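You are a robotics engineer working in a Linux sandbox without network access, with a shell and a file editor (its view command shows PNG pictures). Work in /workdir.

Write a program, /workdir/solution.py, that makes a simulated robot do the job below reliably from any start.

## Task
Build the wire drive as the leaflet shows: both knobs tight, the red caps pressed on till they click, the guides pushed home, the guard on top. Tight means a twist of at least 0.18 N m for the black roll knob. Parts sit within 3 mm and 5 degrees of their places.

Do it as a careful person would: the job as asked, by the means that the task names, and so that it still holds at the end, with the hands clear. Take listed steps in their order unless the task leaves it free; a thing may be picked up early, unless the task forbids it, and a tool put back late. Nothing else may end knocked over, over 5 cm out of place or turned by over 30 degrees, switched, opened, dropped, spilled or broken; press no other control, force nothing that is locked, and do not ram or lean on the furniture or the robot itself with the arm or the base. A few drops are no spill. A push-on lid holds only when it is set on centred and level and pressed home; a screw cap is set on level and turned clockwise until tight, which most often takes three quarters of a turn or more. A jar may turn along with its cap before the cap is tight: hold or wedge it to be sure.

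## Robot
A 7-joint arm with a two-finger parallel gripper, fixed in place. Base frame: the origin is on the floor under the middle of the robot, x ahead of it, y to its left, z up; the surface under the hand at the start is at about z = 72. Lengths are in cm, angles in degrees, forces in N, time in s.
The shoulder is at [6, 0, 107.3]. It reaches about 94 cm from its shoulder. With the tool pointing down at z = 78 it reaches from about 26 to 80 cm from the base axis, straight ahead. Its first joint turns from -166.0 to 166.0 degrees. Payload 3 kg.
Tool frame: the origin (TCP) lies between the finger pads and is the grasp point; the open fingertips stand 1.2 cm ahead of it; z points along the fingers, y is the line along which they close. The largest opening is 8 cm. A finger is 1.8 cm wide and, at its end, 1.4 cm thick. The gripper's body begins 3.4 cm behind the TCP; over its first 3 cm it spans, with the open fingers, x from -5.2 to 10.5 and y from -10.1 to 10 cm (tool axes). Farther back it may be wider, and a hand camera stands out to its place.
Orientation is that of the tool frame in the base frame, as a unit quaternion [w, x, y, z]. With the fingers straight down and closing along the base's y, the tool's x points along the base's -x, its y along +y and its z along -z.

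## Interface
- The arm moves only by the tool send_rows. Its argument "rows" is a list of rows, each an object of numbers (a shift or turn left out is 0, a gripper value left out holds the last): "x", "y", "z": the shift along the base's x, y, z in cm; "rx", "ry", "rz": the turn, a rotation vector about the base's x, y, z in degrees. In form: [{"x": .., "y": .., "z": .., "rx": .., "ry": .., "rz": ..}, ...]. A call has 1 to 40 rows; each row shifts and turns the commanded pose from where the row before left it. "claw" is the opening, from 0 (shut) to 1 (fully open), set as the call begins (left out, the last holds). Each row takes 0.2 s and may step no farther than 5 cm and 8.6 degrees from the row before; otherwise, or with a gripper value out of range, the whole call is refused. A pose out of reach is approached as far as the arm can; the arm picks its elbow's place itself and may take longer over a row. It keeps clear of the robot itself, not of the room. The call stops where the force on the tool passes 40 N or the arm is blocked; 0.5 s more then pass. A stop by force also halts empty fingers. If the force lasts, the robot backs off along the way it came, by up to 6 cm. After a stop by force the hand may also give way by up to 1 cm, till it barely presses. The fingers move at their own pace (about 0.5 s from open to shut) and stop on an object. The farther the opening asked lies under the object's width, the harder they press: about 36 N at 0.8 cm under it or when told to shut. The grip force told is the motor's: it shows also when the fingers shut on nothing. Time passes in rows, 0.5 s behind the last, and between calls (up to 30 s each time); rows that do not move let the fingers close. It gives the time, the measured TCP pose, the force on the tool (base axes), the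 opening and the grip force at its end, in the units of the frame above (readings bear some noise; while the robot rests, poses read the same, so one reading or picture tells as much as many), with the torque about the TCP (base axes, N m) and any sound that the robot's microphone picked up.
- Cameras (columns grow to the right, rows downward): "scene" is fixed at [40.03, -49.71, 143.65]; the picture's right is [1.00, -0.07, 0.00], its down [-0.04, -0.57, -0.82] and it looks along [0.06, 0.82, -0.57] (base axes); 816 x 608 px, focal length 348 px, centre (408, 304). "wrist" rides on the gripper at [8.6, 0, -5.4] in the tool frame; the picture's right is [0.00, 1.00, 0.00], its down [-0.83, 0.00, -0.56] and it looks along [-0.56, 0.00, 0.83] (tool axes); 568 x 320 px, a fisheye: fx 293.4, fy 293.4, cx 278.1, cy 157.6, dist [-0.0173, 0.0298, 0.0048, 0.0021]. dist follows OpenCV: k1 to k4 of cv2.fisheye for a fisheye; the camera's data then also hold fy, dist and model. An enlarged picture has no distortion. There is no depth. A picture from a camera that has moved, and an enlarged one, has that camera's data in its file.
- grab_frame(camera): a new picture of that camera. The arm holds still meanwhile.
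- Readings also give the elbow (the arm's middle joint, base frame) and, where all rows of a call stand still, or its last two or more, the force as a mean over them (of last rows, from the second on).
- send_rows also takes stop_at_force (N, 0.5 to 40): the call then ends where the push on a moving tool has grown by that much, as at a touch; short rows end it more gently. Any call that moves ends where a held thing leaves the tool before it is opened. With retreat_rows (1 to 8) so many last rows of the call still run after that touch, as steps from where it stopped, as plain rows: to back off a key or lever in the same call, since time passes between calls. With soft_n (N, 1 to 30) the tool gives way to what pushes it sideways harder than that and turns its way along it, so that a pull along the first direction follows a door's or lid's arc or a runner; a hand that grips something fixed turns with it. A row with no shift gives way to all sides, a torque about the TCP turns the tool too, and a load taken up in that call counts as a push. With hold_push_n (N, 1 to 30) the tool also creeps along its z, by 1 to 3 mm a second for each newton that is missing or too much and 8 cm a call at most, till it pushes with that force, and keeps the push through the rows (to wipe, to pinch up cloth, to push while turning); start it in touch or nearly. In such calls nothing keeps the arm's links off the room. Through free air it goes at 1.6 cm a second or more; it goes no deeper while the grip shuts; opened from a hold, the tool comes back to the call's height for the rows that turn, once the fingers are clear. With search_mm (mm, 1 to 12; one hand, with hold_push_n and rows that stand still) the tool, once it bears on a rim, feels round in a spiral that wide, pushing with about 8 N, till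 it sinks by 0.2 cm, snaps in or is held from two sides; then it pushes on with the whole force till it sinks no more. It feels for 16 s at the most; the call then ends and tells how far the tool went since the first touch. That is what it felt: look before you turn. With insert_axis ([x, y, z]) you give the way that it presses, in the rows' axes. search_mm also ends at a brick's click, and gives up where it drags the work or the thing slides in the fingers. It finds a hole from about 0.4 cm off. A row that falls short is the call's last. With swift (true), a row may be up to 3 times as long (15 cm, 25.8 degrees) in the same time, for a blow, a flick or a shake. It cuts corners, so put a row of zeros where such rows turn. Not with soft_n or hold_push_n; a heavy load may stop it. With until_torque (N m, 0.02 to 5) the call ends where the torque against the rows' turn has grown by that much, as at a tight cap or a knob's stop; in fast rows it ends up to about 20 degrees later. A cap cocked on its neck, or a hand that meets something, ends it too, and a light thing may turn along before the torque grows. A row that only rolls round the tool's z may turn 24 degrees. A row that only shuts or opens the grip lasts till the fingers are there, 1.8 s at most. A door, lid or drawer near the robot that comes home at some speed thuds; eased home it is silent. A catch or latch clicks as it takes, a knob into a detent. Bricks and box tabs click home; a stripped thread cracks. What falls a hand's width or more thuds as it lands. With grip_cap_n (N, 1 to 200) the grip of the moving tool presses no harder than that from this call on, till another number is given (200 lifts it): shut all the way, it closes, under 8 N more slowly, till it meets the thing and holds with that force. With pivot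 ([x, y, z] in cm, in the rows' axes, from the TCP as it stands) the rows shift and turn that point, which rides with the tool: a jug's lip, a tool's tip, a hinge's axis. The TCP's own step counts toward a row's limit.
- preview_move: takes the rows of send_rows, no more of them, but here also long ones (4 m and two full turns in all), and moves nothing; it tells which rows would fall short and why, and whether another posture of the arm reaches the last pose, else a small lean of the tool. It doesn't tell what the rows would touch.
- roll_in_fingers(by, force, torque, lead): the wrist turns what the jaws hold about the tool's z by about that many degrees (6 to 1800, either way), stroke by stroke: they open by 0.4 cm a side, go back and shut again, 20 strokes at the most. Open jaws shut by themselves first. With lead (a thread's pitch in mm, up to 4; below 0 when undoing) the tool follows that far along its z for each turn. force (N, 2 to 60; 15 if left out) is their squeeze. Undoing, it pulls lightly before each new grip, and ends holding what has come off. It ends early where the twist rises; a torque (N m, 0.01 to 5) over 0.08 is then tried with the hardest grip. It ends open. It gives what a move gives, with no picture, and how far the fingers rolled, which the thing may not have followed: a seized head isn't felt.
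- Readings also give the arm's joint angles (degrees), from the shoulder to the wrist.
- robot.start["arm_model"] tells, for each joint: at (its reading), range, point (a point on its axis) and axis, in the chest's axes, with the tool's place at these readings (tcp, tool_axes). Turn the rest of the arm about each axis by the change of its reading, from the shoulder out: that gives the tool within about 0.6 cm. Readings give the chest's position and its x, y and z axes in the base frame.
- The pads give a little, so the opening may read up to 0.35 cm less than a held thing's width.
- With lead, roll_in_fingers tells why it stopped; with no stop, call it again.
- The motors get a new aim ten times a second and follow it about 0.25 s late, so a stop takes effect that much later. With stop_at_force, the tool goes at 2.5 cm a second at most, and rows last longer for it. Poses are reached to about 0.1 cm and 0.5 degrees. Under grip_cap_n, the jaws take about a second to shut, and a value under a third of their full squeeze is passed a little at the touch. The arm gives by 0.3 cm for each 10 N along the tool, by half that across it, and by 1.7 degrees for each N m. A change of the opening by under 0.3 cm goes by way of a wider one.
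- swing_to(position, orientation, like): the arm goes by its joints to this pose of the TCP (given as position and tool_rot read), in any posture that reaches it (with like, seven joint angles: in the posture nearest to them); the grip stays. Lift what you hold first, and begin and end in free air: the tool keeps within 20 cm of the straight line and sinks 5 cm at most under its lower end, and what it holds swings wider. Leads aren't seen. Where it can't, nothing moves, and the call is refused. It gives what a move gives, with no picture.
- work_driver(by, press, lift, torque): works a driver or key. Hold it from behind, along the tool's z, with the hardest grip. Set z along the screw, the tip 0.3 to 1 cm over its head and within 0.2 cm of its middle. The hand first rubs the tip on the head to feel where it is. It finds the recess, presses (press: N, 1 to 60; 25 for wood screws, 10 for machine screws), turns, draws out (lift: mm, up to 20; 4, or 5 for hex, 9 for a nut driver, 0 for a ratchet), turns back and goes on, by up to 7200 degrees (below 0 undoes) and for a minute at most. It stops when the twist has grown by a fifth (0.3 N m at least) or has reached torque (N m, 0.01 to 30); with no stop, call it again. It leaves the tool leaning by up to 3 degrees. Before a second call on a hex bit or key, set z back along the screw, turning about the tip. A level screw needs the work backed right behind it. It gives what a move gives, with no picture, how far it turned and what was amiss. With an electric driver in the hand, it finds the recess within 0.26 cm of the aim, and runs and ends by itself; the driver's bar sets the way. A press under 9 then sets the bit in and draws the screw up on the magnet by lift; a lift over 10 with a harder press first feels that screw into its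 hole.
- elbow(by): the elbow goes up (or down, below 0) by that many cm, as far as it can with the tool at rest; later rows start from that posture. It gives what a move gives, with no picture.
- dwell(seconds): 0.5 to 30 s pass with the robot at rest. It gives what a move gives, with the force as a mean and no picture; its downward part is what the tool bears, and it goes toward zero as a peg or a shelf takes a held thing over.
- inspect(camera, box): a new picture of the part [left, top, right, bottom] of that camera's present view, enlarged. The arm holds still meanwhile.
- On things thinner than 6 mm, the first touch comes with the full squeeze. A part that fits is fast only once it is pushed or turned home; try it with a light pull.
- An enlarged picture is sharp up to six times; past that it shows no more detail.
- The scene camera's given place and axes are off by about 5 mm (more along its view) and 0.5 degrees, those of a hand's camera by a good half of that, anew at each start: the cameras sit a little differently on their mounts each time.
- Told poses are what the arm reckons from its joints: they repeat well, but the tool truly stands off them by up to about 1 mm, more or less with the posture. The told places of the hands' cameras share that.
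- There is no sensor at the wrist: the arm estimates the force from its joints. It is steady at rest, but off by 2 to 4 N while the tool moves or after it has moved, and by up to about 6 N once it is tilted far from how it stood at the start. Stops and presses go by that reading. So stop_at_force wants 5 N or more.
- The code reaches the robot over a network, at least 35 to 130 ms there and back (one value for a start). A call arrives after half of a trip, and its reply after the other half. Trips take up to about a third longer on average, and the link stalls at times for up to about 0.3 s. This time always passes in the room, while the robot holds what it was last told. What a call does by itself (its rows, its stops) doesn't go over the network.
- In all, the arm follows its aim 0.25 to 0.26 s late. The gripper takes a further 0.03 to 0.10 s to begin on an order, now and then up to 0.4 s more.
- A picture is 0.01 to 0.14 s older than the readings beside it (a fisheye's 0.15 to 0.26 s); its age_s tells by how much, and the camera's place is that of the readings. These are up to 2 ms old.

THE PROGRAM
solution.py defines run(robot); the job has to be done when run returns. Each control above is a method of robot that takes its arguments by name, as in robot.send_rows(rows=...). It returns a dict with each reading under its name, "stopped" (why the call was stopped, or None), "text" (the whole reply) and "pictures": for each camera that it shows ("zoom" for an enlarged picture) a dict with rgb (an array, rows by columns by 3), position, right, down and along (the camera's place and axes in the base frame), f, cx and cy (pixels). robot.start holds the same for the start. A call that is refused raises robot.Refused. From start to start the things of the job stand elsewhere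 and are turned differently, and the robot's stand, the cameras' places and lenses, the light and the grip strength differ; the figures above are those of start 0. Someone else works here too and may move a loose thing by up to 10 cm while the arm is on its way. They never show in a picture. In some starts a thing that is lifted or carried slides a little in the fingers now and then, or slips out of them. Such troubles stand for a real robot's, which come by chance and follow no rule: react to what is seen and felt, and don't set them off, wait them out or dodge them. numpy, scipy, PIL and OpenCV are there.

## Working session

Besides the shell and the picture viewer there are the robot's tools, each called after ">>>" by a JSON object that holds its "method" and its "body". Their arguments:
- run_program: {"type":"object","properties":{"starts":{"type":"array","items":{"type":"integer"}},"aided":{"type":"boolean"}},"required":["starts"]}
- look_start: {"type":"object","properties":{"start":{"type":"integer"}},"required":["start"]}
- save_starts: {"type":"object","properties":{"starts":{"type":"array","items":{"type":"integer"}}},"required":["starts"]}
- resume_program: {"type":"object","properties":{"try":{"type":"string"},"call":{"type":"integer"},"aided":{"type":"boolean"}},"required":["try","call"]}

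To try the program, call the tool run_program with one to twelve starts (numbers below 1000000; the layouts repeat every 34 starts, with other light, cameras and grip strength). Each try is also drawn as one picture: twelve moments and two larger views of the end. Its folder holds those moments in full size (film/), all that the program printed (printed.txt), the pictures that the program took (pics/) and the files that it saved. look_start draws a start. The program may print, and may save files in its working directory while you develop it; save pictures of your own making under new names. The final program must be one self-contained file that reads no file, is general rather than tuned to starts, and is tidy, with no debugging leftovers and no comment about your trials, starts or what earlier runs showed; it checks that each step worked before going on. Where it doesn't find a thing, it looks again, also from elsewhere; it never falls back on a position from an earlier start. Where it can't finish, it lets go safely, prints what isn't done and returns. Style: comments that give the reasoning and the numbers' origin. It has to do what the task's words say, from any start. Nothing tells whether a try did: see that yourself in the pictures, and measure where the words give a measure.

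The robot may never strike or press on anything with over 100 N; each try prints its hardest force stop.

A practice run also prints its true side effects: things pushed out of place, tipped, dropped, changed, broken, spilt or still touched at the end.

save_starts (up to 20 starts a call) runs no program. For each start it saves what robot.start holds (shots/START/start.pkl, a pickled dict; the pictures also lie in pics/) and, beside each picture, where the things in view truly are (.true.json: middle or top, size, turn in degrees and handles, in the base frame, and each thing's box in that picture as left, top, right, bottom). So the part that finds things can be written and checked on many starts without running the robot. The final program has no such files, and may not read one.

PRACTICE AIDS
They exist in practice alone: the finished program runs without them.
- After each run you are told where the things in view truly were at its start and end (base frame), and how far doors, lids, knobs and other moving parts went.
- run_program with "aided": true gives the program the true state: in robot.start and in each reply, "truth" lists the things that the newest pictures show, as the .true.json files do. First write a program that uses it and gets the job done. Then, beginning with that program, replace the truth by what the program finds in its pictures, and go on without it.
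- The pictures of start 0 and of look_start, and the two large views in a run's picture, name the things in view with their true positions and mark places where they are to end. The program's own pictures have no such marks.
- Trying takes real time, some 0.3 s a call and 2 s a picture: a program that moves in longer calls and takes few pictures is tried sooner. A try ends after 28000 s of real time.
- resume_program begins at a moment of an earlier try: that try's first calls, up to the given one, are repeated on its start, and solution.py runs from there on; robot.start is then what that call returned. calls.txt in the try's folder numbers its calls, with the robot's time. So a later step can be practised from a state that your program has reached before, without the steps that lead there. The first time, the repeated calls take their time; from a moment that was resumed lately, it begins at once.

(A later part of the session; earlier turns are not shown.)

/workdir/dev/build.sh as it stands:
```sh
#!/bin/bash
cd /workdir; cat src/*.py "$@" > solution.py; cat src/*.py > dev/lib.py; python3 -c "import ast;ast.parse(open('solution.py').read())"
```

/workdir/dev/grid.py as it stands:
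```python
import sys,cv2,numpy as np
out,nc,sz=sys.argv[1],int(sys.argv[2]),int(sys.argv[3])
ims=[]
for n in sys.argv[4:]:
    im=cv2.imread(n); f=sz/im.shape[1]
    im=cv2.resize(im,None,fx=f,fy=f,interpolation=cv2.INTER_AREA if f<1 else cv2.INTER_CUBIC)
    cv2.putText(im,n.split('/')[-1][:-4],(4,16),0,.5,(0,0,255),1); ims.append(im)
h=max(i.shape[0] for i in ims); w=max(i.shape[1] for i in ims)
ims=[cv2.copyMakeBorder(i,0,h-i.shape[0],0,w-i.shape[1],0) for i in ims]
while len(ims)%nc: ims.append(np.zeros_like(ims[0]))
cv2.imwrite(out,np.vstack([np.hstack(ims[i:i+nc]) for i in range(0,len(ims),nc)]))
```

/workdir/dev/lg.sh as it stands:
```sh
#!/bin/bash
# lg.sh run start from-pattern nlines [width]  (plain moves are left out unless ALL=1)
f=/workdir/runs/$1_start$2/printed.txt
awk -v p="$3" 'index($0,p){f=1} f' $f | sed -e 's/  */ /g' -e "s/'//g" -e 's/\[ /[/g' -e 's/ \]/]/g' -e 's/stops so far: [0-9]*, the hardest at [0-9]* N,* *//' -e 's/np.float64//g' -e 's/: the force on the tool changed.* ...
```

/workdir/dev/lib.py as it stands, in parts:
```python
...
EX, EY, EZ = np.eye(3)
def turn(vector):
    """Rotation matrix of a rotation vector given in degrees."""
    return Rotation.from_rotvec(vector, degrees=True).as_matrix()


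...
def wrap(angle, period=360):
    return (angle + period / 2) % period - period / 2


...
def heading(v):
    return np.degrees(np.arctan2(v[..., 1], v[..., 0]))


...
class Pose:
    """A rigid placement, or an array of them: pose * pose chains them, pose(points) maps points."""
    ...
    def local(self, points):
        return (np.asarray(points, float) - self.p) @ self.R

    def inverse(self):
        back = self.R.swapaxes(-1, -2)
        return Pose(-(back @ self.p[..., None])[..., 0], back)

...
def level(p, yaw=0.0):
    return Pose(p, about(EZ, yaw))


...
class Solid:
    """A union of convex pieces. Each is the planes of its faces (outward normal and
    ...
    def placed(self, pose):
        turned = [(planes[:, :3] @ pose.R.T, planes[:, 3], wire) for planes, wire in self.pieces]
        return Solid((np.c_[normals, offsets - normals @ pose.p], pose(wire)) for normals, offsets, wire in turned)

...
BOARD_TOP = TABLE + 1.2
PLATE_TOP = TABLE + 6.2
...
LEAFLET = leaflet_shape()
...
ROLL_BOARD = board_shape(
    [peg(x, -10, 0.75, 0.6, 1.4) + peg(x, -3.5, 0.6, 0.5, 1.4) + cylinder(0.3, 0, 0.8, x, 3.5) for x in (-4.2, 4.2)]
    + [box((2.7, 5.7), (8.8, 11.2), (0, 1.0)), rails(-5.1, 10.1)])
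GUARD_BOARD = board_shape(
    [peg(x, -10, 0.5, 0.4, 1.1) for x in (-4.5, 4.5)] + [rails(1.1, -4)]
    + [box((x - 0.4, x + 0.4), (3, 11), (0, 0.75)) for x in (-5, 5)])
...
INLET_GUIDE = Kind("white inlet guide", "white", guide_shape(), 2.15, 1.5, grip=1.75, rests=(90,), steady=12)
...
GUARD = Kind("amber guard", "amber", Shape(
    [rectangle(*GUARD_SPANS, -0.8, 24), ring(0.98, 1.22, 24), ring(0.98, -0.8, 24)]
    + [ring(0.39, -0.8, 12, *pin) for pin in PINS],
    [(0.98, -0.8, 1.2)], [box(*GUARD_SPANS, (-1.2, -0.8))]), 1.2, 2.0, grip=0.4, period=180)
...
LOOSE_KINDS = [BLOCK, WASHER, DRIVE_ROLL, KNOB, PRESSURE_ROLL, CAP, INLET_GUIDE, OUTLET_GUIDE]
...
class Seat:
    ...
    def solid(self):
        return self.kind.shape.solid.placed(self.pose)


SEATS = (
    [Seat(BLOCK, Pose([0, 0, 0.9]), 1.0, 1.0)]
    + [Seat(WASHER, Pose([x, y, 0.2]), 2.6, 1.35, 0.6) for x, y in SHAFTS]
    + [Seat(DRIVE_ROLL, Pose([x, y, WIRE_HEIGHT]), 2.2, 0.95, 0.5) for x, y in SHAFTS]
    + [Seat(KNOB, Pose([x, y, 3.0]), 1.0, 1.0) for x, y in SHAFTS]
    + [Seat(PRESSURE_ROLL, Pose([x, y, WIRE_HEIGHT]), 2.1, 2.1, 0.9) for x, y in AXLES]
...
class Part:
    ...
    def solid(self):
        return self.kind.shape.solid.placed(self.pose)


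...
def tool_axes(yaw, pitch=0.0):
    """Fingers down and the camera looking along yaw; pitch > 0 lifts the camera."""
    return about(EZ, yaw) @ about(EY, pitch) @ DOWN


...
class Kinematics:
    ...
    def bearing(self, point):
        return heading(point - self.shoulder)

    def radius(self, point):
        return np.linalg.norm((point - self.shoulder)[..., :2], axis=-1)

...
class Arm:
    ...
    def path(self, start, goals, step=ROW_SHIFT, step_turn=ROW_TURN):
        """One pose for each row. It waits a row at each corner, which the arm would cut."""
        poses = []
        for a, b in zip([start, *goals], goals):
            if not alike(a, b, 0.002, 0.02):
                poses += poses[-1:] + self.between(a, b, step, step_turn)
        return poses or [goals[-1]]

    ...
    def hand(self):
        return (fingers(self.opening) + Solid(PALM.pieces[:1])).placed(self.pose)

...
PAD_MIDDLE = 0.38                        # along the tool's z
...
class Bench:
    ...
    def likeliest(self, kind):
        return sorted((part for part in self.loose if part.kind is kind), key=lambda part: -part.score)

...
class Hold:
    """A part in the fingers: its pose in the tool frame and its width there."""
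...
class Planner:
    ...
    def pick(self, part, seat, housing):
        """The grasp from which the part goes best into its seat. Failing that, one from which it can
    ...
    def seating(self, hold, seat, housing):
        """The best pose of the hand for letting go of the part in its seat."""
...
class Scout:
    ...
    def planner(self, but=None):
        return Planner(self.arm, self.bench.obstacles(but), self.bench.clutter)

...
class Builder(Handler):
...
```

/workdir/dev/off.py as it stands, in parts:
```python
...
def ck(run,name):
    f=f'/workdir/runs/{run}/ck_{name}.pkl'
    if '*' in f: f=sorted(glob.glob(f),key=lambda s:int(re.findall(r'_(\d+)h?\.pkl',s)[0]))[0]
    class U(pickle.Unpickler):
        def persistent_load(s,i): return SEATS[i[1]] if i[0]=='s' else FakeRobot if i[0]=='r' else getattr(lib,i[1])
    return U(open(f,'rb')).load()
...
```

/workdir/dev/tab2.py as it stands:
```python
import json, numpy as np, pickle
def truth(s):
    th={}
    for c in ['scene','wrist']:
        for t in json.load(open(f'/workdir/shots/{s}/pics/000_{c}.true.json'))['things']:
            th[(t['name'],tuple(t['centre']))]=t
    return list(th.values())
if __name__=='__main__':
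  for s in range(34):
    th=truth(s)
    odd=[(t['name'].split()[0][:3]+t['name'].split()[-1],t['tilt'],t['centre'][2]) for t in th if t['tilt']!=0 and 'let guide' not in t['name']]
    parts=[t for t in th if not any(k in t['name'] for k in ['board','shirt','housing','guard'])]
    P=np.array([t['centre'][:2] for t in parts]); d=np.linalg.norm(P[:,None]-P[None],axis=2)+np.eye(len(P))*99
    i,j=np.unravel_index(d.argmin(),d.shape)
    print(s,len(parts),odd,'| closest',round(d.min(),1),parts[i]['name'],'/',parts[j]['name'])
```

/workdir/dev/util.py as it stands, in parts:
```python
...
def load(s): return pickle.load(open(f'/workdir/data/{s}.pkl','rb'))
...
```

```bash
cd /workdir; cat > dev/tb.py <<'E'
import sys,pickle,time,json; sys.path.insert(0,'/workdir/dev')
from off import *
from tab2 import truth
class R: pass
TABLES=pickle.load(open('/workdir/data/tables.pkl','rb'))
def truth_builder(s):
    r=R(); r.start=pickle.load(open(f'/workdir/shots/{s}/start.pkl','rb')); b=Builder(r); B=b.bench; th=truth(s)
    B.table=Pose(*TABLES[s]); kinds={k.name:k for k in LOOSE_KINDS+[GUARD]}; seen=[]
    boards={'roll board':B.table*Pose([-22,0,1.2]),'guard board':B.table*Pose([22,0,1.2])}
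    for t in th:
        c=np.array(t['centre']); n=t['name']
        if any(n==m and np.linalg.norm(c-d)<.5 for m,d in seen): continue
        seen.append((n,c))
        if 'housing' in n: B.housing=level([*c[:2],PLATE_TOP],t['yaw'])*Pose([0,-2.85,0])
        elif n in boards: boards[n]=level([*c[:2],BOARD_TOP],t['yaw'])
        elif n in kinds:
            B.loose.append(Part(kinds[n],Pose(c,turn(EZ*(t['yaw']+90*(t['tilt']>0)))@turn(EY*t['tilt'])),0.8))
    B.boards=ROLL_BOARD.solid.placed(boards['roll board'])+GUARD_BOARD.solid.placed(boards['guard board'])
    B.leaflet=LEAFLET.solid.placed(B.table*Pose([0,22,0]))
    return b
if __name__=='__main__':
  for s in map(int,sys.argv[1:]):
    b=truth_builder(s); B=b.bench; out=[]
    for seat in SEATS:
        parts=B.likeliest(seat.kind)
        if parts:
            part=parts[0]; pl=b.planner(part); g=pl.pick(part,seat,B.housing); B.loose.remove(part)
            out.append(f'{g.cost:5.1f}')
        else: out.append('    ?')
        B.done.append(seat)
    print(f'{s:2} r={b.arm.joints.radius(B.housing.p):.0f} y={wrap(B.housing.yaw-b.arm.joints.bearing(B.housing.p)):4.0f}',' '.join(out),flush=True)
E
export OMP_NUM_THREADS=1 OPENBLAS_NUM_THREADS=1; dev/build.sh dev/aid.py; python3 - <<'E'
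import sys; sys.path.insert(0,'/workdir/dev')
from off import *
import glob
for run in ['021_start68','021_start70','021_start76','021_start77','021_start80','021_start86']:
    b=ck(run,'survey1'); B=b.bench; print(run,B.table.local(B.leaflet.wire).min(0),B.table.local(B.leaflet.wire).max(0),B.table.local(B.housing.p))
E
(time python3 dev/tb.py $(seq 0 16) > v/tb1.txt) 2>&1 | grep real & python3 dev/tb.py $(seq 17 33) > v/tb2.txt; wait; cat v/tb1.txt v/tb2.txt
```

```text
021_start68 [-15.85   20.533  -0.143] [29.249 48.126 26.683] [1.247 0.178 6.185]
021_start70 [-24.498  24.337   0.023] [17.747 43.982 26.607] [ 4.089 -0.231  6.117]
021_start76 [-8.938 18.192 -0.121] [34.93  41.857 26.439] [1.432 1.679 6.145]
021_start77 [-12.031  19.472  -0.171] [31.51  42.255 26.499] [2.288 1.48  6.032]
021_start80 [-13.36   21.158  -0.039] [29.322 41.813 26.799] [-0.875 -0.334  6.108]
021_start86 [-20.402  18.381  -0.342] [22.503 39.564 26.328] [-1.687 -1.949  6.204]
real	1m5.877s
 0 r=53 y= -72   0.3   2.8   2.6   2.7   5.4   0.2   0.2  35.3   6.6   0.8   0.9   4.6   3.5   0.0
 1 r=63 y=  -7   0.2   2.5   2.5   2.5   2.4  31.7   1.2   5.7   6.7   0.5   2.9  31.4  31.5   0.2
 2 r=50 y= -70   0.8   2.9   2.6   3.6   3.4   0.2  60.6   4.5  69.1   0.7  67.7   6.5   3.5   0.0
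 3 r=56 y=-101   0.2   2.8   2.7   5.0   4.9   0.2  60.9   4.6   6.6   1.0   0.9   2.4   4.9   0.1
 4 r=54 y= -74   1.2   3.0   2.6  64.6   2.4   0.2   0.2   4.5   8.0   0.7 129.7   3.6   2.3   0.0
 5 r=56 y=-163   0.2   2.8   2.7   3.1   2.4   0.4   0.2   5.7   7.0   0.6   3.3   4.6   4.8   0.2
 6 r=65 y= 104  92.7   2.6   2.8   2.2   2.5   0.2   0.2   6.0   6.6   1.5   2.0   4.7   4.8   0.3
 7 r=53 y= -63   0.3   2.7   2.6   2.3  32.5   0.2   0.5   4.3  33.6   0.6   0.9   2.3   4.8   0.0
 8 r=55 y= -70   0.3   2.7   2.6   2.0   7.1   0.2   0.2   4.3   4.6  60.6   0.8   4.6  31.6   0.0
 9 r=70 y=  11   0.1   2.5   3.0  34.2   2.4  31.4   0.2   6.0   6.7   0.6   1.5   9.8  31.6   1.8
10 r=57 y= -93   0.2   2.8   2.7   2.6   2.1 154.0   0.2   4.8  33.1   0.7  67.5   4.6   2.3   0.1
11 r=56 y=-169   1.3   3.1   2.9   2.8   7.3   0.3  60.6   4.5   6.6   0.8   1.2   4.6  31.6   0.2
12 r=54 y= -70  68.0   3.0   2.8   2.0   2.5   0.2   0.2   4.3   4.9   1.1   2.4  31.5   6.9   0.0
13 r=66 y=  35   0.1   2.4   3.0   2.5   1.4   0.2   0.2   5.7   6.7   1.1   1.0   4.7   4.7   0.2
14 r=61 y= -64   1.4   2.8   2.6   6.1   5.4   0.4  60.6   4.5   6.6   inf   0.6   2.8   4.9   0.0
15 r=68 y=-157   3.6   3.0   2.8   4.9  33.2   0.3   0.2   4.5   6.8   0.7   1.0  31.5   4.7   0.2
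16 r=71 y=  67   0.2   2.8   2.5  64.9   4.3   0.2   0.2   4.7   6.7   0.7  67.4  31.4   4.4   0.1
17 r=55 y=-166   1.2   2.9   2.6   2.3  34.7   0.3   0.2   4.9   6.6  68.8   0.8   2.4   2.9   0.2
18 r=53 y= -71   0.2   2.7   2.9   2.5   2.4  63.2   0.3   4.5   6.6   0.6   0.9  31.5   4.9   0.0
19 r=56 y=-167  92.5   2.8   2.5   3.1   2.4   0.3   0.3   4.4   6.6   0.6   1.1  31.5   4.8   0.2
20 r=64 y= -54   0.2   2.6   2.6   2.0   4.2   0.2   0.2   4.3   6.8   inf   1.0   4.6  31.6   0.1
21 r=50 y= -67   0.3   2.8   2.7  31.4   2.8  31.0   0.7   4.5   8.5   4.2   0.8   2.7   6.9   0.0
22 r=69 y= -72   0.2   2.7   2.6  34.3   6.2  64.0   0.3   5.8   4.8   1.8   4.9   6.6  31.6   3.5
23 r=66 y= -72  34.9   2.8   2.9  72.2   2.5   0.2   0.2   4.3   6.6  67.8   3.1   3.6  31.6   0.3
24 r=76 y= 104   0.4   2.6   2.7   2.0   5.2  33.0   0.2   6.0   6.6   0.6   0.8   6.2  31.6   1.1
25 r=57 y= -77   1.3   2.7   2.7   2.1  68.7   0.2   0.2   4.4  37.8   0.7   0.8   4.6   3.0   0.0
26 r=62 y=-162   0.4   2.8   2.5   2.5   4.3   inf   0.3   4.6   5.1   0.6   1.0   2.0   4.8   0.2
27 r=51 y= -81   0.9   3.1   2.8   4.6   2.2  31.5   0.2  36.5   4.6   1.0 128.2   2.7   4.9   0.0
28 r=58 y= 167   2.1   2.7   2.5   2.9   5.3  60.6   0.2   3.6   4.5   0.5   1.0   4.6   3.1   0.1
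29 r=57 y= -77  33.7   2.7   2.5   3.1   8.4   0.2   0.2   4.4   4.6   1.5   3.4   4.6   3.9   0.0
30 r=62 y= -82   0.1   2.8   2.5   2.6   2.5  31.3   0.2   4.5   6.9   0.9   0.8   6.6   2.7   0.0
31 r=63 y=-104   0.1   2.8   2.8  71.5   1.4   0.2   0.7   4.9  10.0   1.6   0.7  64.9   3.8   0.0
32 r=64 y= -78   1.5   2.9   3.0   2.6   1.5   0.5  60.5   4.5   6.6   0.7   0.7  31.4   5.0   0.2
33 r=44 y= -70   0.2   2.9   2.6   5.4   4.0  31.4   0.2   4.5   6.8   inf   0.9   4.5   2.6   0.0
```

```bash
cd /workdir; cat > dev/tg.py <<'E'
from tb import *
def hold_for(kind,pitch,grip=None):
    R=tool_axes(0,pitch); hand=Pose(EZ*(grip or kind.grip)-PAD_MIDDLE*R[:,2],R); return Hold(kind,hand.inverse(),kind.width)
if __name__=='__main__':
  for s in map(int,sys.argv[1:]):
    b=truth_builder(s); B=b.bench; B.loose=[]; B.leaflet=Solid()
    for k in (11,12):
        B.done=SEATS[:k]; pl=b.planner(); seat=SEATS[k]; out=[]
        for pitch in list(range(-130,-49,5))+[0]+list(range(50,131,5)):
            if pitch==0: out.append('|'); continue
            h=hold_for(seat.kind,pitch); c=pl.seating(h,seat,B.housing).cost
            out.append('.' if not np.isfinite(c) else str(min(9,int(c))))
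        g=B.housing*seat.pose
        print(f'{s:2} {k} r={b.arm.joints.radius(g.p):.0f} out={wrap(heading(g.axis)-b.arm.joints.bearing(g.p)):4.0f}',''.join(out))
E
export OMP_NUM_THREADS=1 OPENBLAS_NUM_THREADS=1; cd dev; python3 tg.py $(seq 0 33) | paste - -; python3 - <<'E'
from tg import *
for p in (-130,-90,-50,50,90,130):
    h=hold_for(INLET_GUIDE,p); print(p,h.pose.p,h.pose.axis)
E
```

```text
 0 11 r=52 out= 100 ...........111124|.................	 0 12 r=56 out= -65 ...........211125|521112...........
 1 11 r=55 out= 172 .................|...111...........	 1 12 r=70 out=  -6 .................|.................
 2 11 r=48 out= 102 ...........111114|.................	 2 12 r=53 out= -62 ...........211125|521112...........
 3 11 r=58 out=  72 ...........111112|.................	 3 12 r=55 out= -94 ...........211123|321111...........
 4 11 r=53 out=  98 ...........111124|.................	 4 12 r=57 out= -67 ...........211125|521112...........
 5 11 r=62 out=  15 ...........11115.|.63333...........	 5 12 r=49 out=-160 .................|...211...........
 6 11 r=67 out= -70 ...........211123|321111...........	 6 12 r=63 out=  98 ...........111113|.....3...........
 7 11 r=50 out= 110 ...........111124|.................	 7 12 r=57 out= -56 ...........211125|521112...........
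 8 11 r=53 out= 103 ...........111112|.................	 8 12 r=58 out= -63 ...........211113|311112...........
 9 11 r=63 out=-168 .................|..1111...........	 9 12 r=77 out=  10 .................|.................
10 11 r=58 out=  80 ...........111124|.................	10 12 r=57 out= -86 ...........211125|521111...........
11 11 r=63 out=  10 ...........1111..|..2223...........	11 12 r=49 out=-167 .................|....11...........
12 11 r=52 out= 102 ...........111112|.................	12 12 r=57 out= -64 ...........211123|321112...........
13 11 r=60 out=-141 ...............25|521111...........	13 12 r=72 out=  32 .................|.................
14 11 r=59 out= 109 ...........111124|.....3...........	14 12 r=65 out= -58 ...........211125|521112...........
15 11 r=75 out=  21 .................|.................	15 12 r=61 out=-154 .................|..2111...........
16 11 r=69 out=-107 ...........211223|322111...........	16 12 r=74 out=  62 ...........1.....|.................
17 11 r=62 out=  13 ...........1111..|..3323...........	17 12 r=48 out=-164 .................|....11...........
18 11 r=52 out= 101 ...........111112|.................	18 12 r=56 out= -64 ...........211113|311112...........
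19 11 r=63 out=  12 ...........1112..|..3323...........	19 12 r=49 out=-165 .................|....11...........
20 11 r=60 out= 120 ...........111122|.....2...........	20 12 r=69 out= -49 ...........1114..|..4112...........
21 11 r=48 out= 105 ...........111114|.................	21 12 r=54 out= -60 ...........211113|311112...........
22 11 r=67 out= 102 ...........111114|....33...........	22 12 r=72 out= -67 ...........2111..|..1111...........
23 11 r=64 out= 102 ...........111123|....43...........	23 12 r=68 out= -66 ...........211123|321111...........
24 11 r=78 out= -71 .................|.................	24 12 r=74 out=  99 ...........111224|...633...........
25 11 r=56 out=  96 ...........111112|.................	25 12 r=59 out= -70 ...........211113|311111...........
26 11 r=69 out=  16 ...........1.....|.....3...........	26 12 r=55 out=-160 .................|...111...........
27 11 r=51 out=  91 ...........111112|.................	27 12 r=53 out= -73 ...........211113|311111...........
28 11 r=65 out= -12 ...........111...|...112...........	28 12 r=51 out= 165 ...........2.....|...112...........
29 11 r=56 out=  96 ...........111112|.................	29 12 r=59 out= -70 ...........211123|321111...........
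30 11 r=61 out=  91 ...........111124|.................	30 12 r=63 out= -76 ...........211125|521111...........
31 11 r=65 out=  70 ...........111124|.................	31 12 r=62 out= -97 ...........211125|521111...........
32 11 r=63 out=  96 ...........111124|.....4...........	32 12 r=66 out= -72 ...........211125|521111...........
33 11 r=42 out= 100 ...........111223|.................	33 12 r=47 out= -62 ...........211123|321112...........
-130 [ 1.341 -0.    -0.745] [-0.766  0.     0.643]
-90 [ 1.75 -0.    0.38] [-1.  0. -0.]
-50 [ 1.341 -0.     1.505] [-0.766  0.    -0.643]
50 [-1.341 -0.     1.505] [ 0.766  0.    -0.643]
90 [-1.75 -0.    0.38] [ 1.  0. -0.]
130 [-1.341 -0.    -0.745] [0.766 0.    0.643]
```

```bash
cd /workdir; dev/lg.sh 021 70 "=== 10 red" 32 210; echo; dev/lg.sh 021 80 "=== 0 brass" 60 210 | grep -v "found #[0-5] \|shape"; for s in 68 70 76 77 80 86; do grep -m1 "shape HOUSING" runs/021_start$s/printed.txt; done; for s in 0 2 9 12 18; do grep -m1 "shape HOUSING" runs/020_start$s/printed.txt; done
```

```text
[675.7] === 10 red axle cap 
[677.6] found #88 1.2s [(redcap, 0.7, [48.61, 7.56, 72.68], 180)]
[677.6] plan 67.76 [48.564 7.405 73.627] yaw 75 lean 25 [0.254 0. 0.924] askew 155 1.6s
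[681.8] found #89 0.1s []
[681.8] SETBACK it is no longer there
[681.8] === 10 red axle cap 
[687.6] found #90 0.5s []
[689.7] found #91 2.4s [(redcap, 0.74, [43.01, 12.59, 72.68], 180), (braguide, 0.72, [61.94, 3.53, 73.95], 90)]
[694.0] found #92 0.4s [(redcap, 0.71, [43.01, 12.78, 72.68], 180)]
[694.0] plan 67.5 [42.961 12.491 73.669] yaw -100 lean 50 [-0.575 -0. 0.862] askew 130 4.1s
[700.9] found #93 0.1s [(redcap, 0.68, [42.96, 12.76, 73.02], 179)]
[707.0] hold #94 a=0.87 open 1.68 [-0.67 -0.007 0.858] axis [-0.845 -0.009 0.535] spin -95.0
[707.0] grip 26.4
[718.2] n=5 {stop_at_force: 8} -> [31.22 35.79 74.81] err [0.009 -0.069 0.] F [0.1 -1.9 2.6] op 1.68 | [stopped in row 5
[721.6] put down [30.969 36.789 74.13]
[721.6] === 10 red axle cap 
[723.9] found #95 0.5s [(redcap, 0.7, [30.71, 36.51, 74.08], 90)]
[723.9] plan 38.16 [30.618 36.783 74.921] yaw -251 lean 50 [-0.459 0.001 0.766] askew 40 0.9s
[727.3] found #96 0.3s [(redcap, 0.57, [30.66, 36.54, 74.09], 90)]
[727.3] SETBACK it is no longer there
[727.3] === 10 red axle cap 
[733.8] found #97 1.2s [(redcap, 0.71, [30.73, 36.58, 74.08], 90)]
[733.8] plan 38.16 [30.642 36.863 74.923] yaw -253 lean 50 [-0.459 0.001 0.766] askew 40 1.5s
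[737.4] found #98 0.3s [(redcap, 0.6, [30.65, 36.52, 74.09], 90)]
[737.4] SETBACK it is no longer there
[737.4] === 10 red axle cap 
[745.2] found #99 0.6s [(redcap, 0.75, [30.69, 36.48, 74.08], 90)]
[745.2] plan 38.15 [30.603 36.757 74.924] yaw -252 lean 50 [-0.459 0.001 0.766] askew 40 0.9s
[749.4] found #100 0.4s [(redcap, 0.58, [30.66, 36.49, 74.09], 90)]
[749.4] SETBACK it is no longer there
[749.4] === 10 red axle cap 
[756.4] found #101 0.4s [(redcap, 0.71, [30.69, 36.47, 74.08], 90)]

[0.0] === 0 brass guide block 
[15.2] found #6 14.3s [(braguide, 0.76, [46.99, 47.76, 73.95], 90), (redcap, 0.69, [27.54, 65.81, 72.63], 0), (redcap, 0.65, [35.75, 57.14, 72.63], 0), (redcap, 0.53, [65.1, 71.34, 72.88], 83), (blaroll, 0.53, 
[15.2] survey 67 s white [177. 171. 165.] [(brablock, 0.92, [13.5, 52.7, 72.5]), (brablock, 0.47, [-1.9, 38.7, 75.9]), (brawasher, 0.91, [6.0, 39.0, 74.2]), (brawasher, 0.86, [-2.4, 39.4, 74.2]), (bluroll, 0.93
[48.1] found #7 2.9s [(brablock, 0.76, [13.54, 52.74, 72.47], 90)]
[48.1] plan 128.93 [12.83 53.088 73.581] yaw -200 lean 20 [0.363 0.084 1.311] askew 70 3.3s
[56.4] found #8 0.2s [(brablock, 0.46, [12.91, 52.97, 73.88], 0)]
[56.4] SETBACK it is no longer there
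[56.4] === 0 brass guide block 
[65.7] found #9 2.7s [(brablock, 0.85, [13.49, 52.64, 72.48], 90), (blaknob, 0.39, [16.0, 47.12, 73.65], 22)]
[65.7] plan 128.41 [12.774 52.977 73.589] yaw -200 lean 20 [0.365 0.071 1.31] askew 70 3.1s
[75.4] found #10 0.2s [(brablock, 0.48, [12.96, 52.96, 73.88], 0)]
[75.4] SETBACK it is no longer there
[75.4] === 0 brass guide block 
[84.3] found #11 2.1s [(brablock, 0.79, [13.49, 52.64, 72.48], 90)]
[84.3] plan 128.39 [12.772 52.975 73.59] yaw -200 lean 20 [0.365 0.065 1.311] askew 70 2.5s
[92.9] found #12 0.2s [(brablock, 0.42, [12.77, 53.05, 73.88], 0)]
[92.9] SETBACK it is no longer there
[92.9] === 0 brass guide block 
[101.3] found #13 3.4s [(brablock, 0.73, [13.56, 52.67, 72.47], 90)]
[101.3] plan 128.93 [12.849 53.02 73.577] yaw -200 lean 20 [0.364 0.08 1.311] askew 70 3.8s
[110.3] found #14 0.2s [(brablock, 0.5, [12.91, 52.97, 73.88], 0)]
[110.3] SETBACK it is no longer there
[110.3] === 0 brass guide block 
[119.3] found #15 2.5s [(brablock, 0.84, [13.49, 52.63, 72.48], 90)]
[119.3] plan 129.22 [13.359 52.648 73.587] yaw -190 lean 20 [-0.257 0. 1.085] askew 71 3.0s
[128.7] found #16 0.4s []
[128.7] SETBACK it is no longer there
[128.7] CRASH Traceback (most recent call last):
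 File "solution.py", line 2158, in run
 else: _run(robot)
 ~~~~^^^^^^^
 File "solution.py", line 2043, in run
 if not builder.build(seat):
 ~~~~~~~~~~~~~^^^^^^
 File "solution.py", line 2017, in build
 self.attempt(seat)
 ~~~~~~~~~~~~^^^^^^
 File "solution.py", line 2138, in _attempt
 if sum(n==len(b.bench.done) for n,_ in SETBACKS)>=MAXSET: raise KeyError("too many setbacks")
 ^^^^^^^^^^^^^^^^^^^^^^^^^^^^^^^^^^^
KeyError: too many setbacks




 
END 0 done; [(0, it is no longer there), (0, it is no longer there), (0, it is no longer there), (0, it is no longer there), (0, it is no longer there)]
[  13.4]   shape HOUSING a=0.82 [53.008 25.244 78.185] [ -0.2   0.1 -44.3] 5.5 s
[  12.1]   shape HOUSING a=0.81 [51.728 19.945 78.117] [ -0.2  -0.3 -45.7] 5.4 s
[  13.1]   shape HOUSING a=0.82 [25.432 51.679 78.145] [-0.3 -0.3 -0.2] 5.4 s
[  13.2]   shape HOUSING a=0.83 [68.664 30.428 78.032] [-0.6  0.1 36.7] 5.1 s
[  15.2]   shape HOUSING a=0.82 [24.143 50.621 78.108] [-0.1 -0.1  0.1] 5.2 s
[  13.1]   shape HOUSING a=0.82 [51.462 27.547 78.204] [ -0.5   0.3 -40.3] 5.3 s
[  11.8]   shape HOUSING a=0.82 [52.991 25.318 78.166] [ -0.1   0.3 -43.9] 5.6 s
[  12.1]   shape HOUSING a=0.83 [51.46  20.047 78.134] [ -0.2   0.2 -45.9] 5.4 s
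[  13.0]   shape HOUSING a=0.78 [68.858 30.467 78.192] [-0.3 -0.4 36.6] 5.8 s
[  13.0]   shape HOUSING a=0.79 [24.028 50.493 78.066] [-0.3  0.   0.1] 5.5 s
[  13.7]   shape HOUSING a=0.80 [51.658 27.644 78.176] [ -0.   -0.1 -40.4] 5.1 s
```

```bash
cd /workdir; python3 dev/grid.py v/g.jpg 3 480 runs/021_start80/m007.jpg runs/021_start80/m008.jpg runs/021_start80/m016.jpg runs/021_start70/m095.jpg runs/021_start70/m096.jpg runs/021_start70/m094.jpg
```

```text
(no output)
```

View /workdir/v/g.jpg

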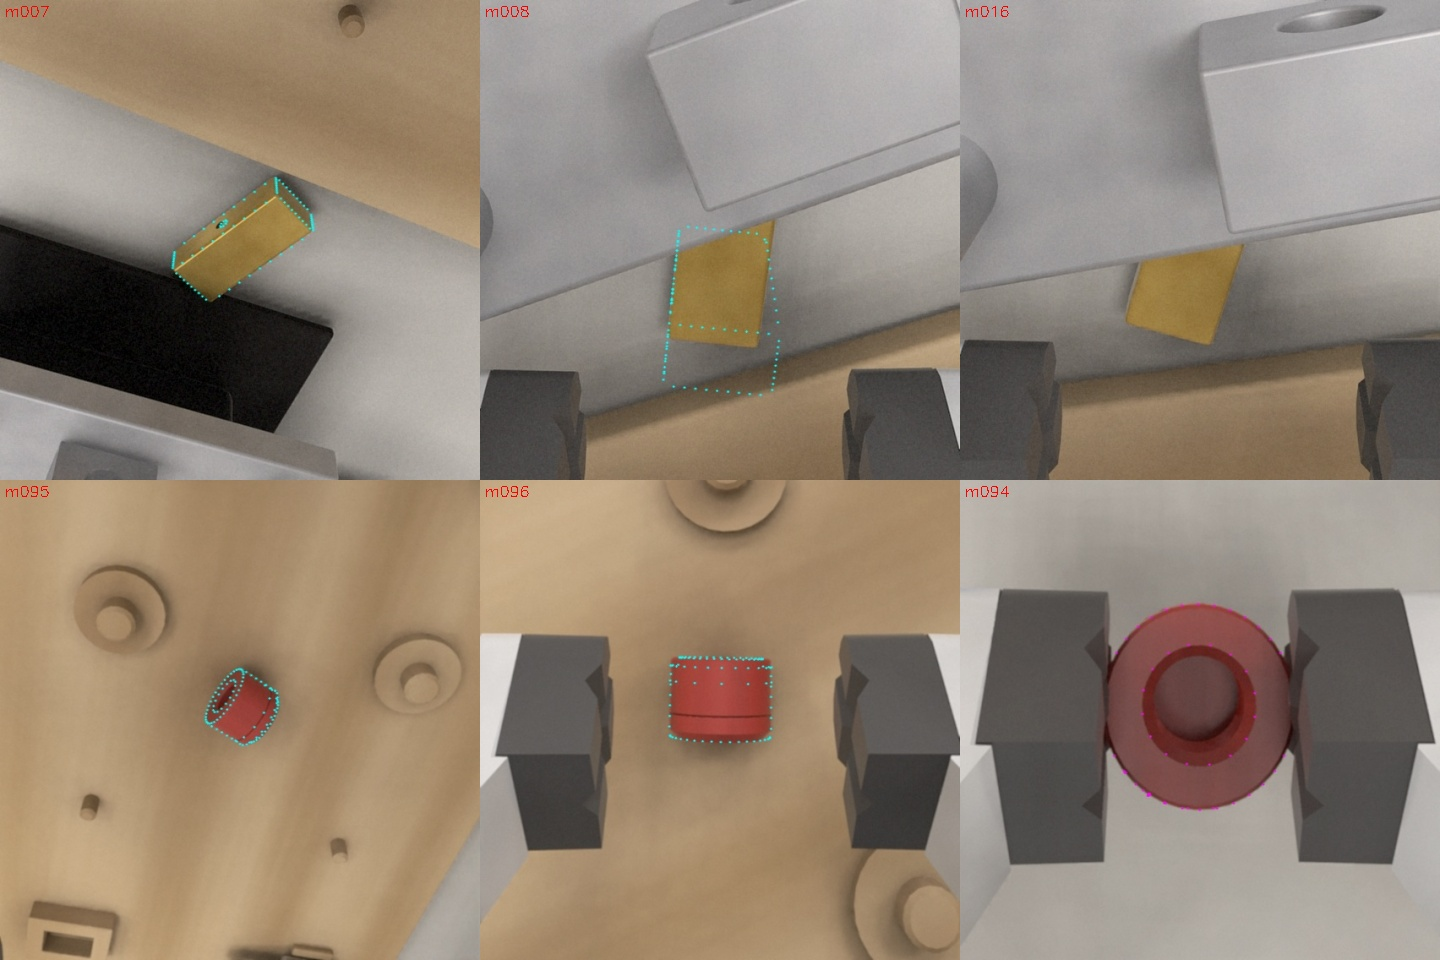

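```bash
cd /workdir; awk '/=== 7 black/{f=1} /=== 10 red axle cap \(held/{f=0} f' runs/021_start68/printed.txt | sed -e 's/  */ /g' -e 's/ M \[[^]]*\]//' -e 's/|.*//' -e 's/send_rows //' -e "s/'stop_at_force'/saf/" -e 's/\[ /[/g' | grep -v "found\|housing #\|seated\|grip\|plan" | cut -c1-130 | sed -n '8,24p;44,62p;86,98p;122,160p'
```

```text
[611.6] n=2 {} -> [48.79 6.05 78.4 ] err [0.023 -0.014 0.001] F [0.8 -2. 0.4] op 3.97 
[611.6] hold #58 a=0.83 open 3.97 [0.04 -0. 0.742] axis [0.01 0.004 -1. ] spin -40.0
[611.6] seating 4.83 yaw 85 drop 0.6
[614.3] n=9 {} -> [52.29 26.77 88. ] err [0.052 0.015 -0.028] F [2.3 -1.8 -0.5] op 3.97 
[614.3] hold #59 a=0.83 open 3.97 [0.007 -0.005 0.766] axis [0.014 0.009 -1. ] spin -40.0
[615.5] n=1 {} -> [52.18 26.71 84.55] err [0.022 0.015 0.001] F [2.6 -1.4 -0.6] op 3.97 
[616.9] n=4 {} -> [52.17 26.68 83. ] err [0.012 -0.015 -0.049] F [1.6 -2.3 1.1] op 3.97 
[616.9] hold #60 a=0.86 open 3.97 [0.023 -0.001 0.757] axis [0.011 0.003 -1. ] spin -40.0
[618.2] n=2 {saf: 10} -> [52.17 26.8 82.25] err [-0. 0.052 0.009] F [1.6 -1.3 0.3] op 3.97 
[619.0] n=1 {} -> [52.18 26.67 82.23] err [0.01 -0.037 -0.013] F [1. -1.8 0.1] op 3.97 
[619.9] n=1 {} -> [52.17 26.78 82.2 ] err [0.01 0.003 -0.04 ] F [0.8 -2.1 -0.1] op 3.97 
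[620.8] n=1 {} -> [52.18 26.78 82.21] err [0.02 0.036 -0.022] F [0.5 -1.9 0.1] op 3.97 
[621.6] n=1 {} -> [52.18 26.78 82.2 ] err [0.028 0.062 -0.028] F [0.7 -1.8 0.4] op 3.97 
[621.6] proud 2.26 F [0.7 -1.8 0.4]
[624.0] n=9 {saf: 8} -> [52.16 26.75 80.59] err [0.001 0.025 0.027] F [1.2 -1.8 1. ] op 3.97 
[624.0] proud 0.65 F [1.2 -1.8 1. ]
[625.3] n=1 {'claw': 0.54375} -> [52.16 26.75 80.6 ] err [0.001 0.02 0.032] F [0.9 -1.4 2.1] op 4.35 
[651.7] n=1 {} -> [58.89 25.99 82.55] err [0.018 0.01 -0.036] F [1.5 -0.8 -0.1] op 3.97 
[652.5] n=1 {} -> [58.89 25.99 82.55] err [-0.033 0.007 -0.029] F [1.5 -0.8 0.3] op 3.97 
[653.3] n=1 {} -> [59. 26. 82.63] err [0.036 0.014 0.057] F [0.4 -1.3 -0.6] op 3.97 
[653.3] proud 2.34 F [0.4 -1.3 -0.6]
[655.5] n=8 {saf: 8} -> [59.01 25.99 81.37] err [0.039 0.006 0.378] F [0.3 -1.8 2. ] op 3.97 
[655.5] hold #67 a=0.44 open 3.97 [0.341 0.007 1.049] axis [-0.081 -0.003 -0.997] spin -20.1
[655.5] proud 1.11 F [0.3 -1.8 2. ]
[656.5] n=1 {} -> [58.97 25.99 81.82] err [-0.04 -0.001 0.05 ] F [1.1 -0.7 -0.2] op 3.97 
[657.5] n=2 {saf: 10} -> [58.96 25.99 82.52] err [-0.065 -0.024 -0.042] F [2.3 -0.1 -1. ] op 3.97 
[658.3] n=1 {} -> [59.05 25.98 82.55] err [-0.027 -0.056 -0.003] F [2.6 -1.7 -0.3] op 3.97 
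[659.2] n=1 {} -> [59.03 25.99 82.53] err [-0.016 -0.073 -0.023] F [3.3 -1.7 0.1] op 3.97 
[660.0] n=1 {} -> [59.04 26.12 82.61] err [0.012 0.039 0.063] F [3.4 -1.9 0. ] op 3.97 
[660.8] n=1 {} -> [59.01 25.98 82.52] err [0.005 -0.012 -0.04 ] F [3.4 -1.3 0.4] op 3.97 
[660.8] proud 2.26 F [3.4 -1.3 0.4]
[663.0] n=8 {saf: 8} -> [58.96 25.99 81.03] err [-0.035 0.001 -0.011] F [3.2 -0.8 0.9] op 3.97 
[663.0] proud 0.77 F [3.2 -0.8 0.9]
[664.4] n=1 {'claw': 0.54375} -> [58.96 25.99 81.04] err [-0.028 0.001 0.002] F [3. -0.9 1.7] op 4.35 
[665.4] n=2 {} -> [59.03 25.97 83.09] err [0.056 -0.022 0.062] F [2.2 0. -1.4] op 4.35 
[666.4] n=2 {} -> [59.03 25.95 87.02] err [0.045 -0.038 -0.021] F [1.2 -0.9 0.2] op 4.35 
[694.3] n=1 {'claw': 0.26875} -> [52.18 26.73 81.37] err [-0.054 -0.069 0.136] F [1.9 -3.1 1.1] op 2.11 
[695.3] n=2 {} -> [52.27 26.77 83.28] err [0.053 -0.025 0.025] F [1.5 -0.3 0.1] op 2.11 
[696.3] n=2 {} -> [52.27 26.84 87.25] err [0.042 0.05 -0.01 ] F [2. -0.7 1.2] op 2.11 
[697.6] n=2 {'claw': 0.0} -> [52.24 26.68 88.59] err [0.056 -0.015 0.02 ] F [2. -1.2 -0.1] op 0.0 
[700.2] n=6 {saf: 8} -> [52.21 26.7 83.6 ] err [0.026 0.005 0.03 ] F [1.2 -1.4 2.2] op 0.0 
[701.2] n=2 {saf: 13} -> [52.2 26.71 82.89] err [0.016 0.017 0.02 ] F [1.9 -0.7 1.8] op 0.0 
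[703.9] n=13 {saf: 13} -> [52.23 26.66 82.46] err [0.046 -0.03 0.87 ] F [-0.7 -1.7 6.6] op 0.0 
[704.9] n=2 {} -> [52.14 26.68 83.72] err [-0.044 -0.015 0.15 ] F [1.6 0.3 1.6] op 0.0 
[706.0] n=2 {'claw': 0.6} -> [52.16 26.72 87.7 ] err [-0.024 0.025 0.13 ] F [1.9 -1.1 1.1] op 4.8 
[706.0] pressed True snap
[706.0] === 10 red axle cap 
[708.2] n=6 {'claw': 1.0} -> [64.86 36.03 82.89] err [-0.006 -0.037 0.113] F [1.3 -1.1 1.1] op 8.0 
[711.0] n=3 {'claw': np.float64(0.3375)} -> [66.26 37.19 78.55] err [-0.006 0.038 0.092] F [2.3 0.1 1. ] op 2.75 
[731.6] n=1 {} -> [59.13 25.78 82.35] err [-0.052 -0.026 0.024] F [0.7 -1.5 1.1] op 1.73 
[732.4] n=1 {} -> [59.2 25.83 82.35] err [-0.006 0.029 0.019] F [0.3 -1.6 0.8] op 1.73 
[732.4] proud 1.15 F [0.3 -1.6 0.8]
[734.9] n=11 {saf: 8} -> [59.24 25.87 82.03] err [0.035 0.067 0.749] F [2.5 -2.2 1.9] op 1.71 
[734.9] hold #82 a=0.85 open 1.71 [0.143 0.01 0.658] axis [-0.185 -0.017 -0.983] spin -139.6
[734.9] proud 0.87 F [2.5 -2.2 1.9]
[735.9] n=1 {} -> [59.15 25.84 82.43] err [-0.054 -0.065 0.056] F [0.7 -2.8 -1.2] op 1.71 
[737.0] n=2 {saf: 10} -> [58.91 25.76 82.33] err [-0.029 -0.027 0.063] F [3.3 -0.7 1.1] op 1.71 
[737.8] n=1 {} -> [59. 25.73 82.33] err [0.049 -0.084 0.056] F [2.3 -1.4 1.4] op 1.71 
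[738.6] n=1 {} -> [58.9 25.75 82.34] err [0.001 -0.107 0.055] F [2.6 -1.6 0.5] op 1.71 
[739.4] n=1 {} -> [58.9 25.84 82.31] err [-0.037 -0.036 0.014] F [0.6 -2.4 1.8] op 1.71 
[740.2] n=1 {} -> [59.05 25.84 82.31] err [0.083 0.021 0.011] F [1.2 -1.8 2. ] op 1.71 
[740.2] proud 1.14 F [1.2 -1.8 2. ]
[742.5] n=11 {saf: 8} -> [59.05 25.84 82.04] err [0.067 0.02 0.782] F [1.7 -1.3 2.7] op 1.71 
[742.5] hold #83 a=0.88 open 1.71 [0.171 0.012 0.63 ] axis [-0.241 -0.012 -0.97 ] spin -139.3
[742.5] proud 0.9 F [1.7 -1.3 2.7]
[743.5] n=1 {} -> [59. 25.78 82.44] err [-0.05 -0.061 0. ] F [2.3 -1.5 0.6] op 1.71 
[744.3] n=1 {saf: 10} -> [58.97 25.85 82.22] err [-0.058 0.002 -0.027] F [0.3 -2.5 1. ] op 1.71 
[745.1] n=1 {} -> [59.07 25.84 82.21] err [0. -0.013 -0.031] F [1.2 -2.3 0.8] op 1.71 
[746.0] n=1 {} -> [58.96 25.85 82.22] err [-0.066 -0.015 -0.015] F [2.3 -0.4 0.9] op 1.71 
[746.8] n=1 {} -> [59.06 25.82 82.2 ] err [-0.019 -0.047 -0.032] F [1.5 0.2 0.6] op 1.71 
[747.6] n=1 {} -> [59.05 25.83 82.21] err [0.009 -0.062 -0.015] F [1.5 0. 1.1] op 1.71 
[747.6] proud 1.06 F [1.5 0. 1.1]
[749.7] n=10 {saf: 8} -> [59.07 25.95 82.1 ] err [0.027 0.073 0.841] F [2.1 -0.5 2.1] op 1.71 
[749.7] hold #84 a=0.88 open 1.71 [0.173 0.012 0.628] axis [-0.241 -0.012 -0.97 ] spin -139.3
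[749.7] proud 0.96 F [2.1 -0.5 2.1]
[750.7] n=1 {} -> [59.08 25.92 82.45] err [0.01 -0.031 -0.05 ] F [3.1 -1.3 1.9] op 1.71 
[751.5] n=1 {saf: 10} -> [58.96 25.66 82.24] err [-0.047 -0.031 -0.006] F [3.2 -0.9 2.8] op 1.71 
[752.3] n=1 {} -> [59.02 25.64 82.24] err [-0.013 -0.073 0.01 ] F [2.7 -1. 2.6] op 1.71 
[753.1] n=1 {} -> [59.02 25.74 82.24] err [0.012 -0.005 0.022] F [1.9 -0.6 1.2] op 1.71 
[754.0] n=1 {} -> [59.02 25.63 82.22] err [0.026 -0.06 -0.003] F [2.8 0. 1.6] op 1.71 
[754.8] n=1 {} -> [58.98 25.68 82.23] err [-0.002 -0.053 0.008] F [3.7 -1. 1.2] op 1.71 
[754.8] proud 1.08 F [3.7 -1. 1.2]
[757.0] n=10 {saf: 8} -> [58.88 25.69 81.91] err [-0.091 -0.032 0.675] F [2.3 -1.5 2.5] op 1.71 
[757.0] hold #85 a=0.90 open 1.71 [0.174 0.011 0.628] axis [-0.243 -0.011 -0.97 ] spin -139.3
[757.0] proud 0.76 F [2.3 -1.5 2.5]
[758.0] n=1 {} -> [58.99 25.67 82.27] err [0.137 -0.047 0.027] F [2.1 -2.1 0.1] op 1.71 
[758.9] n=1 {saf: 10} -> [59.27 25.77 82.3 ] err [0.073 0.025 0.055] F [2.3 -1.6 1.9] op 1.71 
[759.7] n=1 {} -> [59.17 25.69 82.29] err [0.035 -0.029 0.034] F [2.5 -1.5 1.6] op 1.71 
```

```bash
cd /workdir; dev/lg.sh 021 68 "=== 10 red" 400 150 | grep "hold #\|housing #\|seated\|plan\|SETB\|===" | head -32; python3 dev/grid.py v/g.jpg 3 560 runs/021_start68/m080.jpg runs/021_start68/m081.jpg runs/021_start68/m082.jpg runs/021_start68/m083.jpg runs/021_start68/m086.jpg runs/021_start68/m088.jpg
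```

```text
[706.0] === 10 red axle cap 
[708.2] plan 1.23 [66.266 37.152 73.458] yaw 40 lean 5 [-0.039 0. 0.828] askew 5 1.5s
[717.3] hold #78 a=0.83 open 1.73 [0.062 0.009 0.734] axis [0.076 -0.003 -0.997] spin -139.9
[719.7] hold #79 a=0.90 open 1.73 [0.029 0.004 0.761] axis [0.078 -0.002 -0.997] spin -139.9
[719.7] housing #79 True a=0.82 [55.312 24.171 78.201] [-0.2 0. -8.2]
[722.2] hold #80 a=0.86 open 1.73 [0.069 0.008 0.732] axis [0.074 -0.003 -0.997] spin -139.9
[722.2] housing #80 True a=0.68 [55.348 24.222 78.201] [-0.2 0. -8.1]
[727.4] hold #81 a=0.90 open 1.73 [0.111 0.011 0.699] axis [-0.039 -0.006 -0.999] spin -140.0
[734.9] hold #82 a=0.85 open 1.71 [0.143 0.01 0.658] axis [-0.185 -0.017 -0.983] spin -139.6
[742.5] hold #83 a=0.88 open 1.71 [0.171 0.012 0.63] axis [-0.241 -0.012 -0.97] spin -139.3
[749.7] hold #84 a=0.88 open 1.71 [0.173 0.012 0.628] axis [-0.241 -0.012 -0.97] spin -139.3
[757.0] hold #85 a=0.90 open 1.71 [0.174 0.011 0.628] axis [-0.243 -0.011 -0.97] spin -139.3
[764.3] hold #86 a=0.89 open 1.71 [0.176 0.012 0.627] axis [-0.244 -0.012 -0.97] spin -139.2
[771.5] hold #87 a=0.89 open 1.71 [0.177 0.011 0.626] axis [-0.244 -0.011 -0.97] spin -139.2
[778.5] hold #88 a=0.88 open 1.71 [0.173 0.01 0.628] axis [-0.244 -0.011 -0.97] spin -139.2
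[785.8] hold #89 a=0.88 open 1.71 [0.172 0.012 0.629] axis [-0.244 -0.011 -0.97] spin -139.2
[786.8] SETBACK it does not go in
[786.8] === 10 red axle cap (held)
[799.9] === 10 red axle cap 
[803.4] plan 1.21 [61.61 3.912 74.661] yaw 85 lean 5 [-0.039 -0. 0.828] askew 5 1.9s
[814.5] hold #92 a=0.89 open 1.73 [0.15 0.004 0.759] axis [0.081 0.002 -0.997] spin -159.9
[817.4] hold #93 a=0.92 open 1.73 [0.117 -0. 0.787] axis [0.082 0.004 -0.997] spin -159.9
[817.4] housing #93 True a=0.81 [55.271 24.188 78.2] [-0.2 0. -8.3]
[819.9] hold #94 a=0.88 open 1.73 [0.15 0.005 0.761] axis [0.079 0.001 -0.997] spin -159.9
[819.9] housing #94 True a=0.76 [55.314 24.216 78.2] [-0.2 0. -8.1]
[828.1] housing #95 True a=0.59 [55.26 24.195 78.2] [-0.2 0. -8.2]
[828.1] seated #95 a=0.84 [-0.038 -0.017 0.238] [0.1 0.9 -0.]
[837.8] housing #96 True a=0.57 [55.29 24.242 78.2] [-0.2 0. -8.2]
[837.8] seated #96 a=0.76 [-0.028 -0.017 0.066] [-0.4 -0.1 0.]
[837.8] === 11 white inlet guide 
[840.5] plan 2.42 [38.726 53.163 74.765] yaw -225 lean 15 [1.574 -0. 1.268] askew 75 0.5s
[849.5] SETBACK the fingers missed it
```

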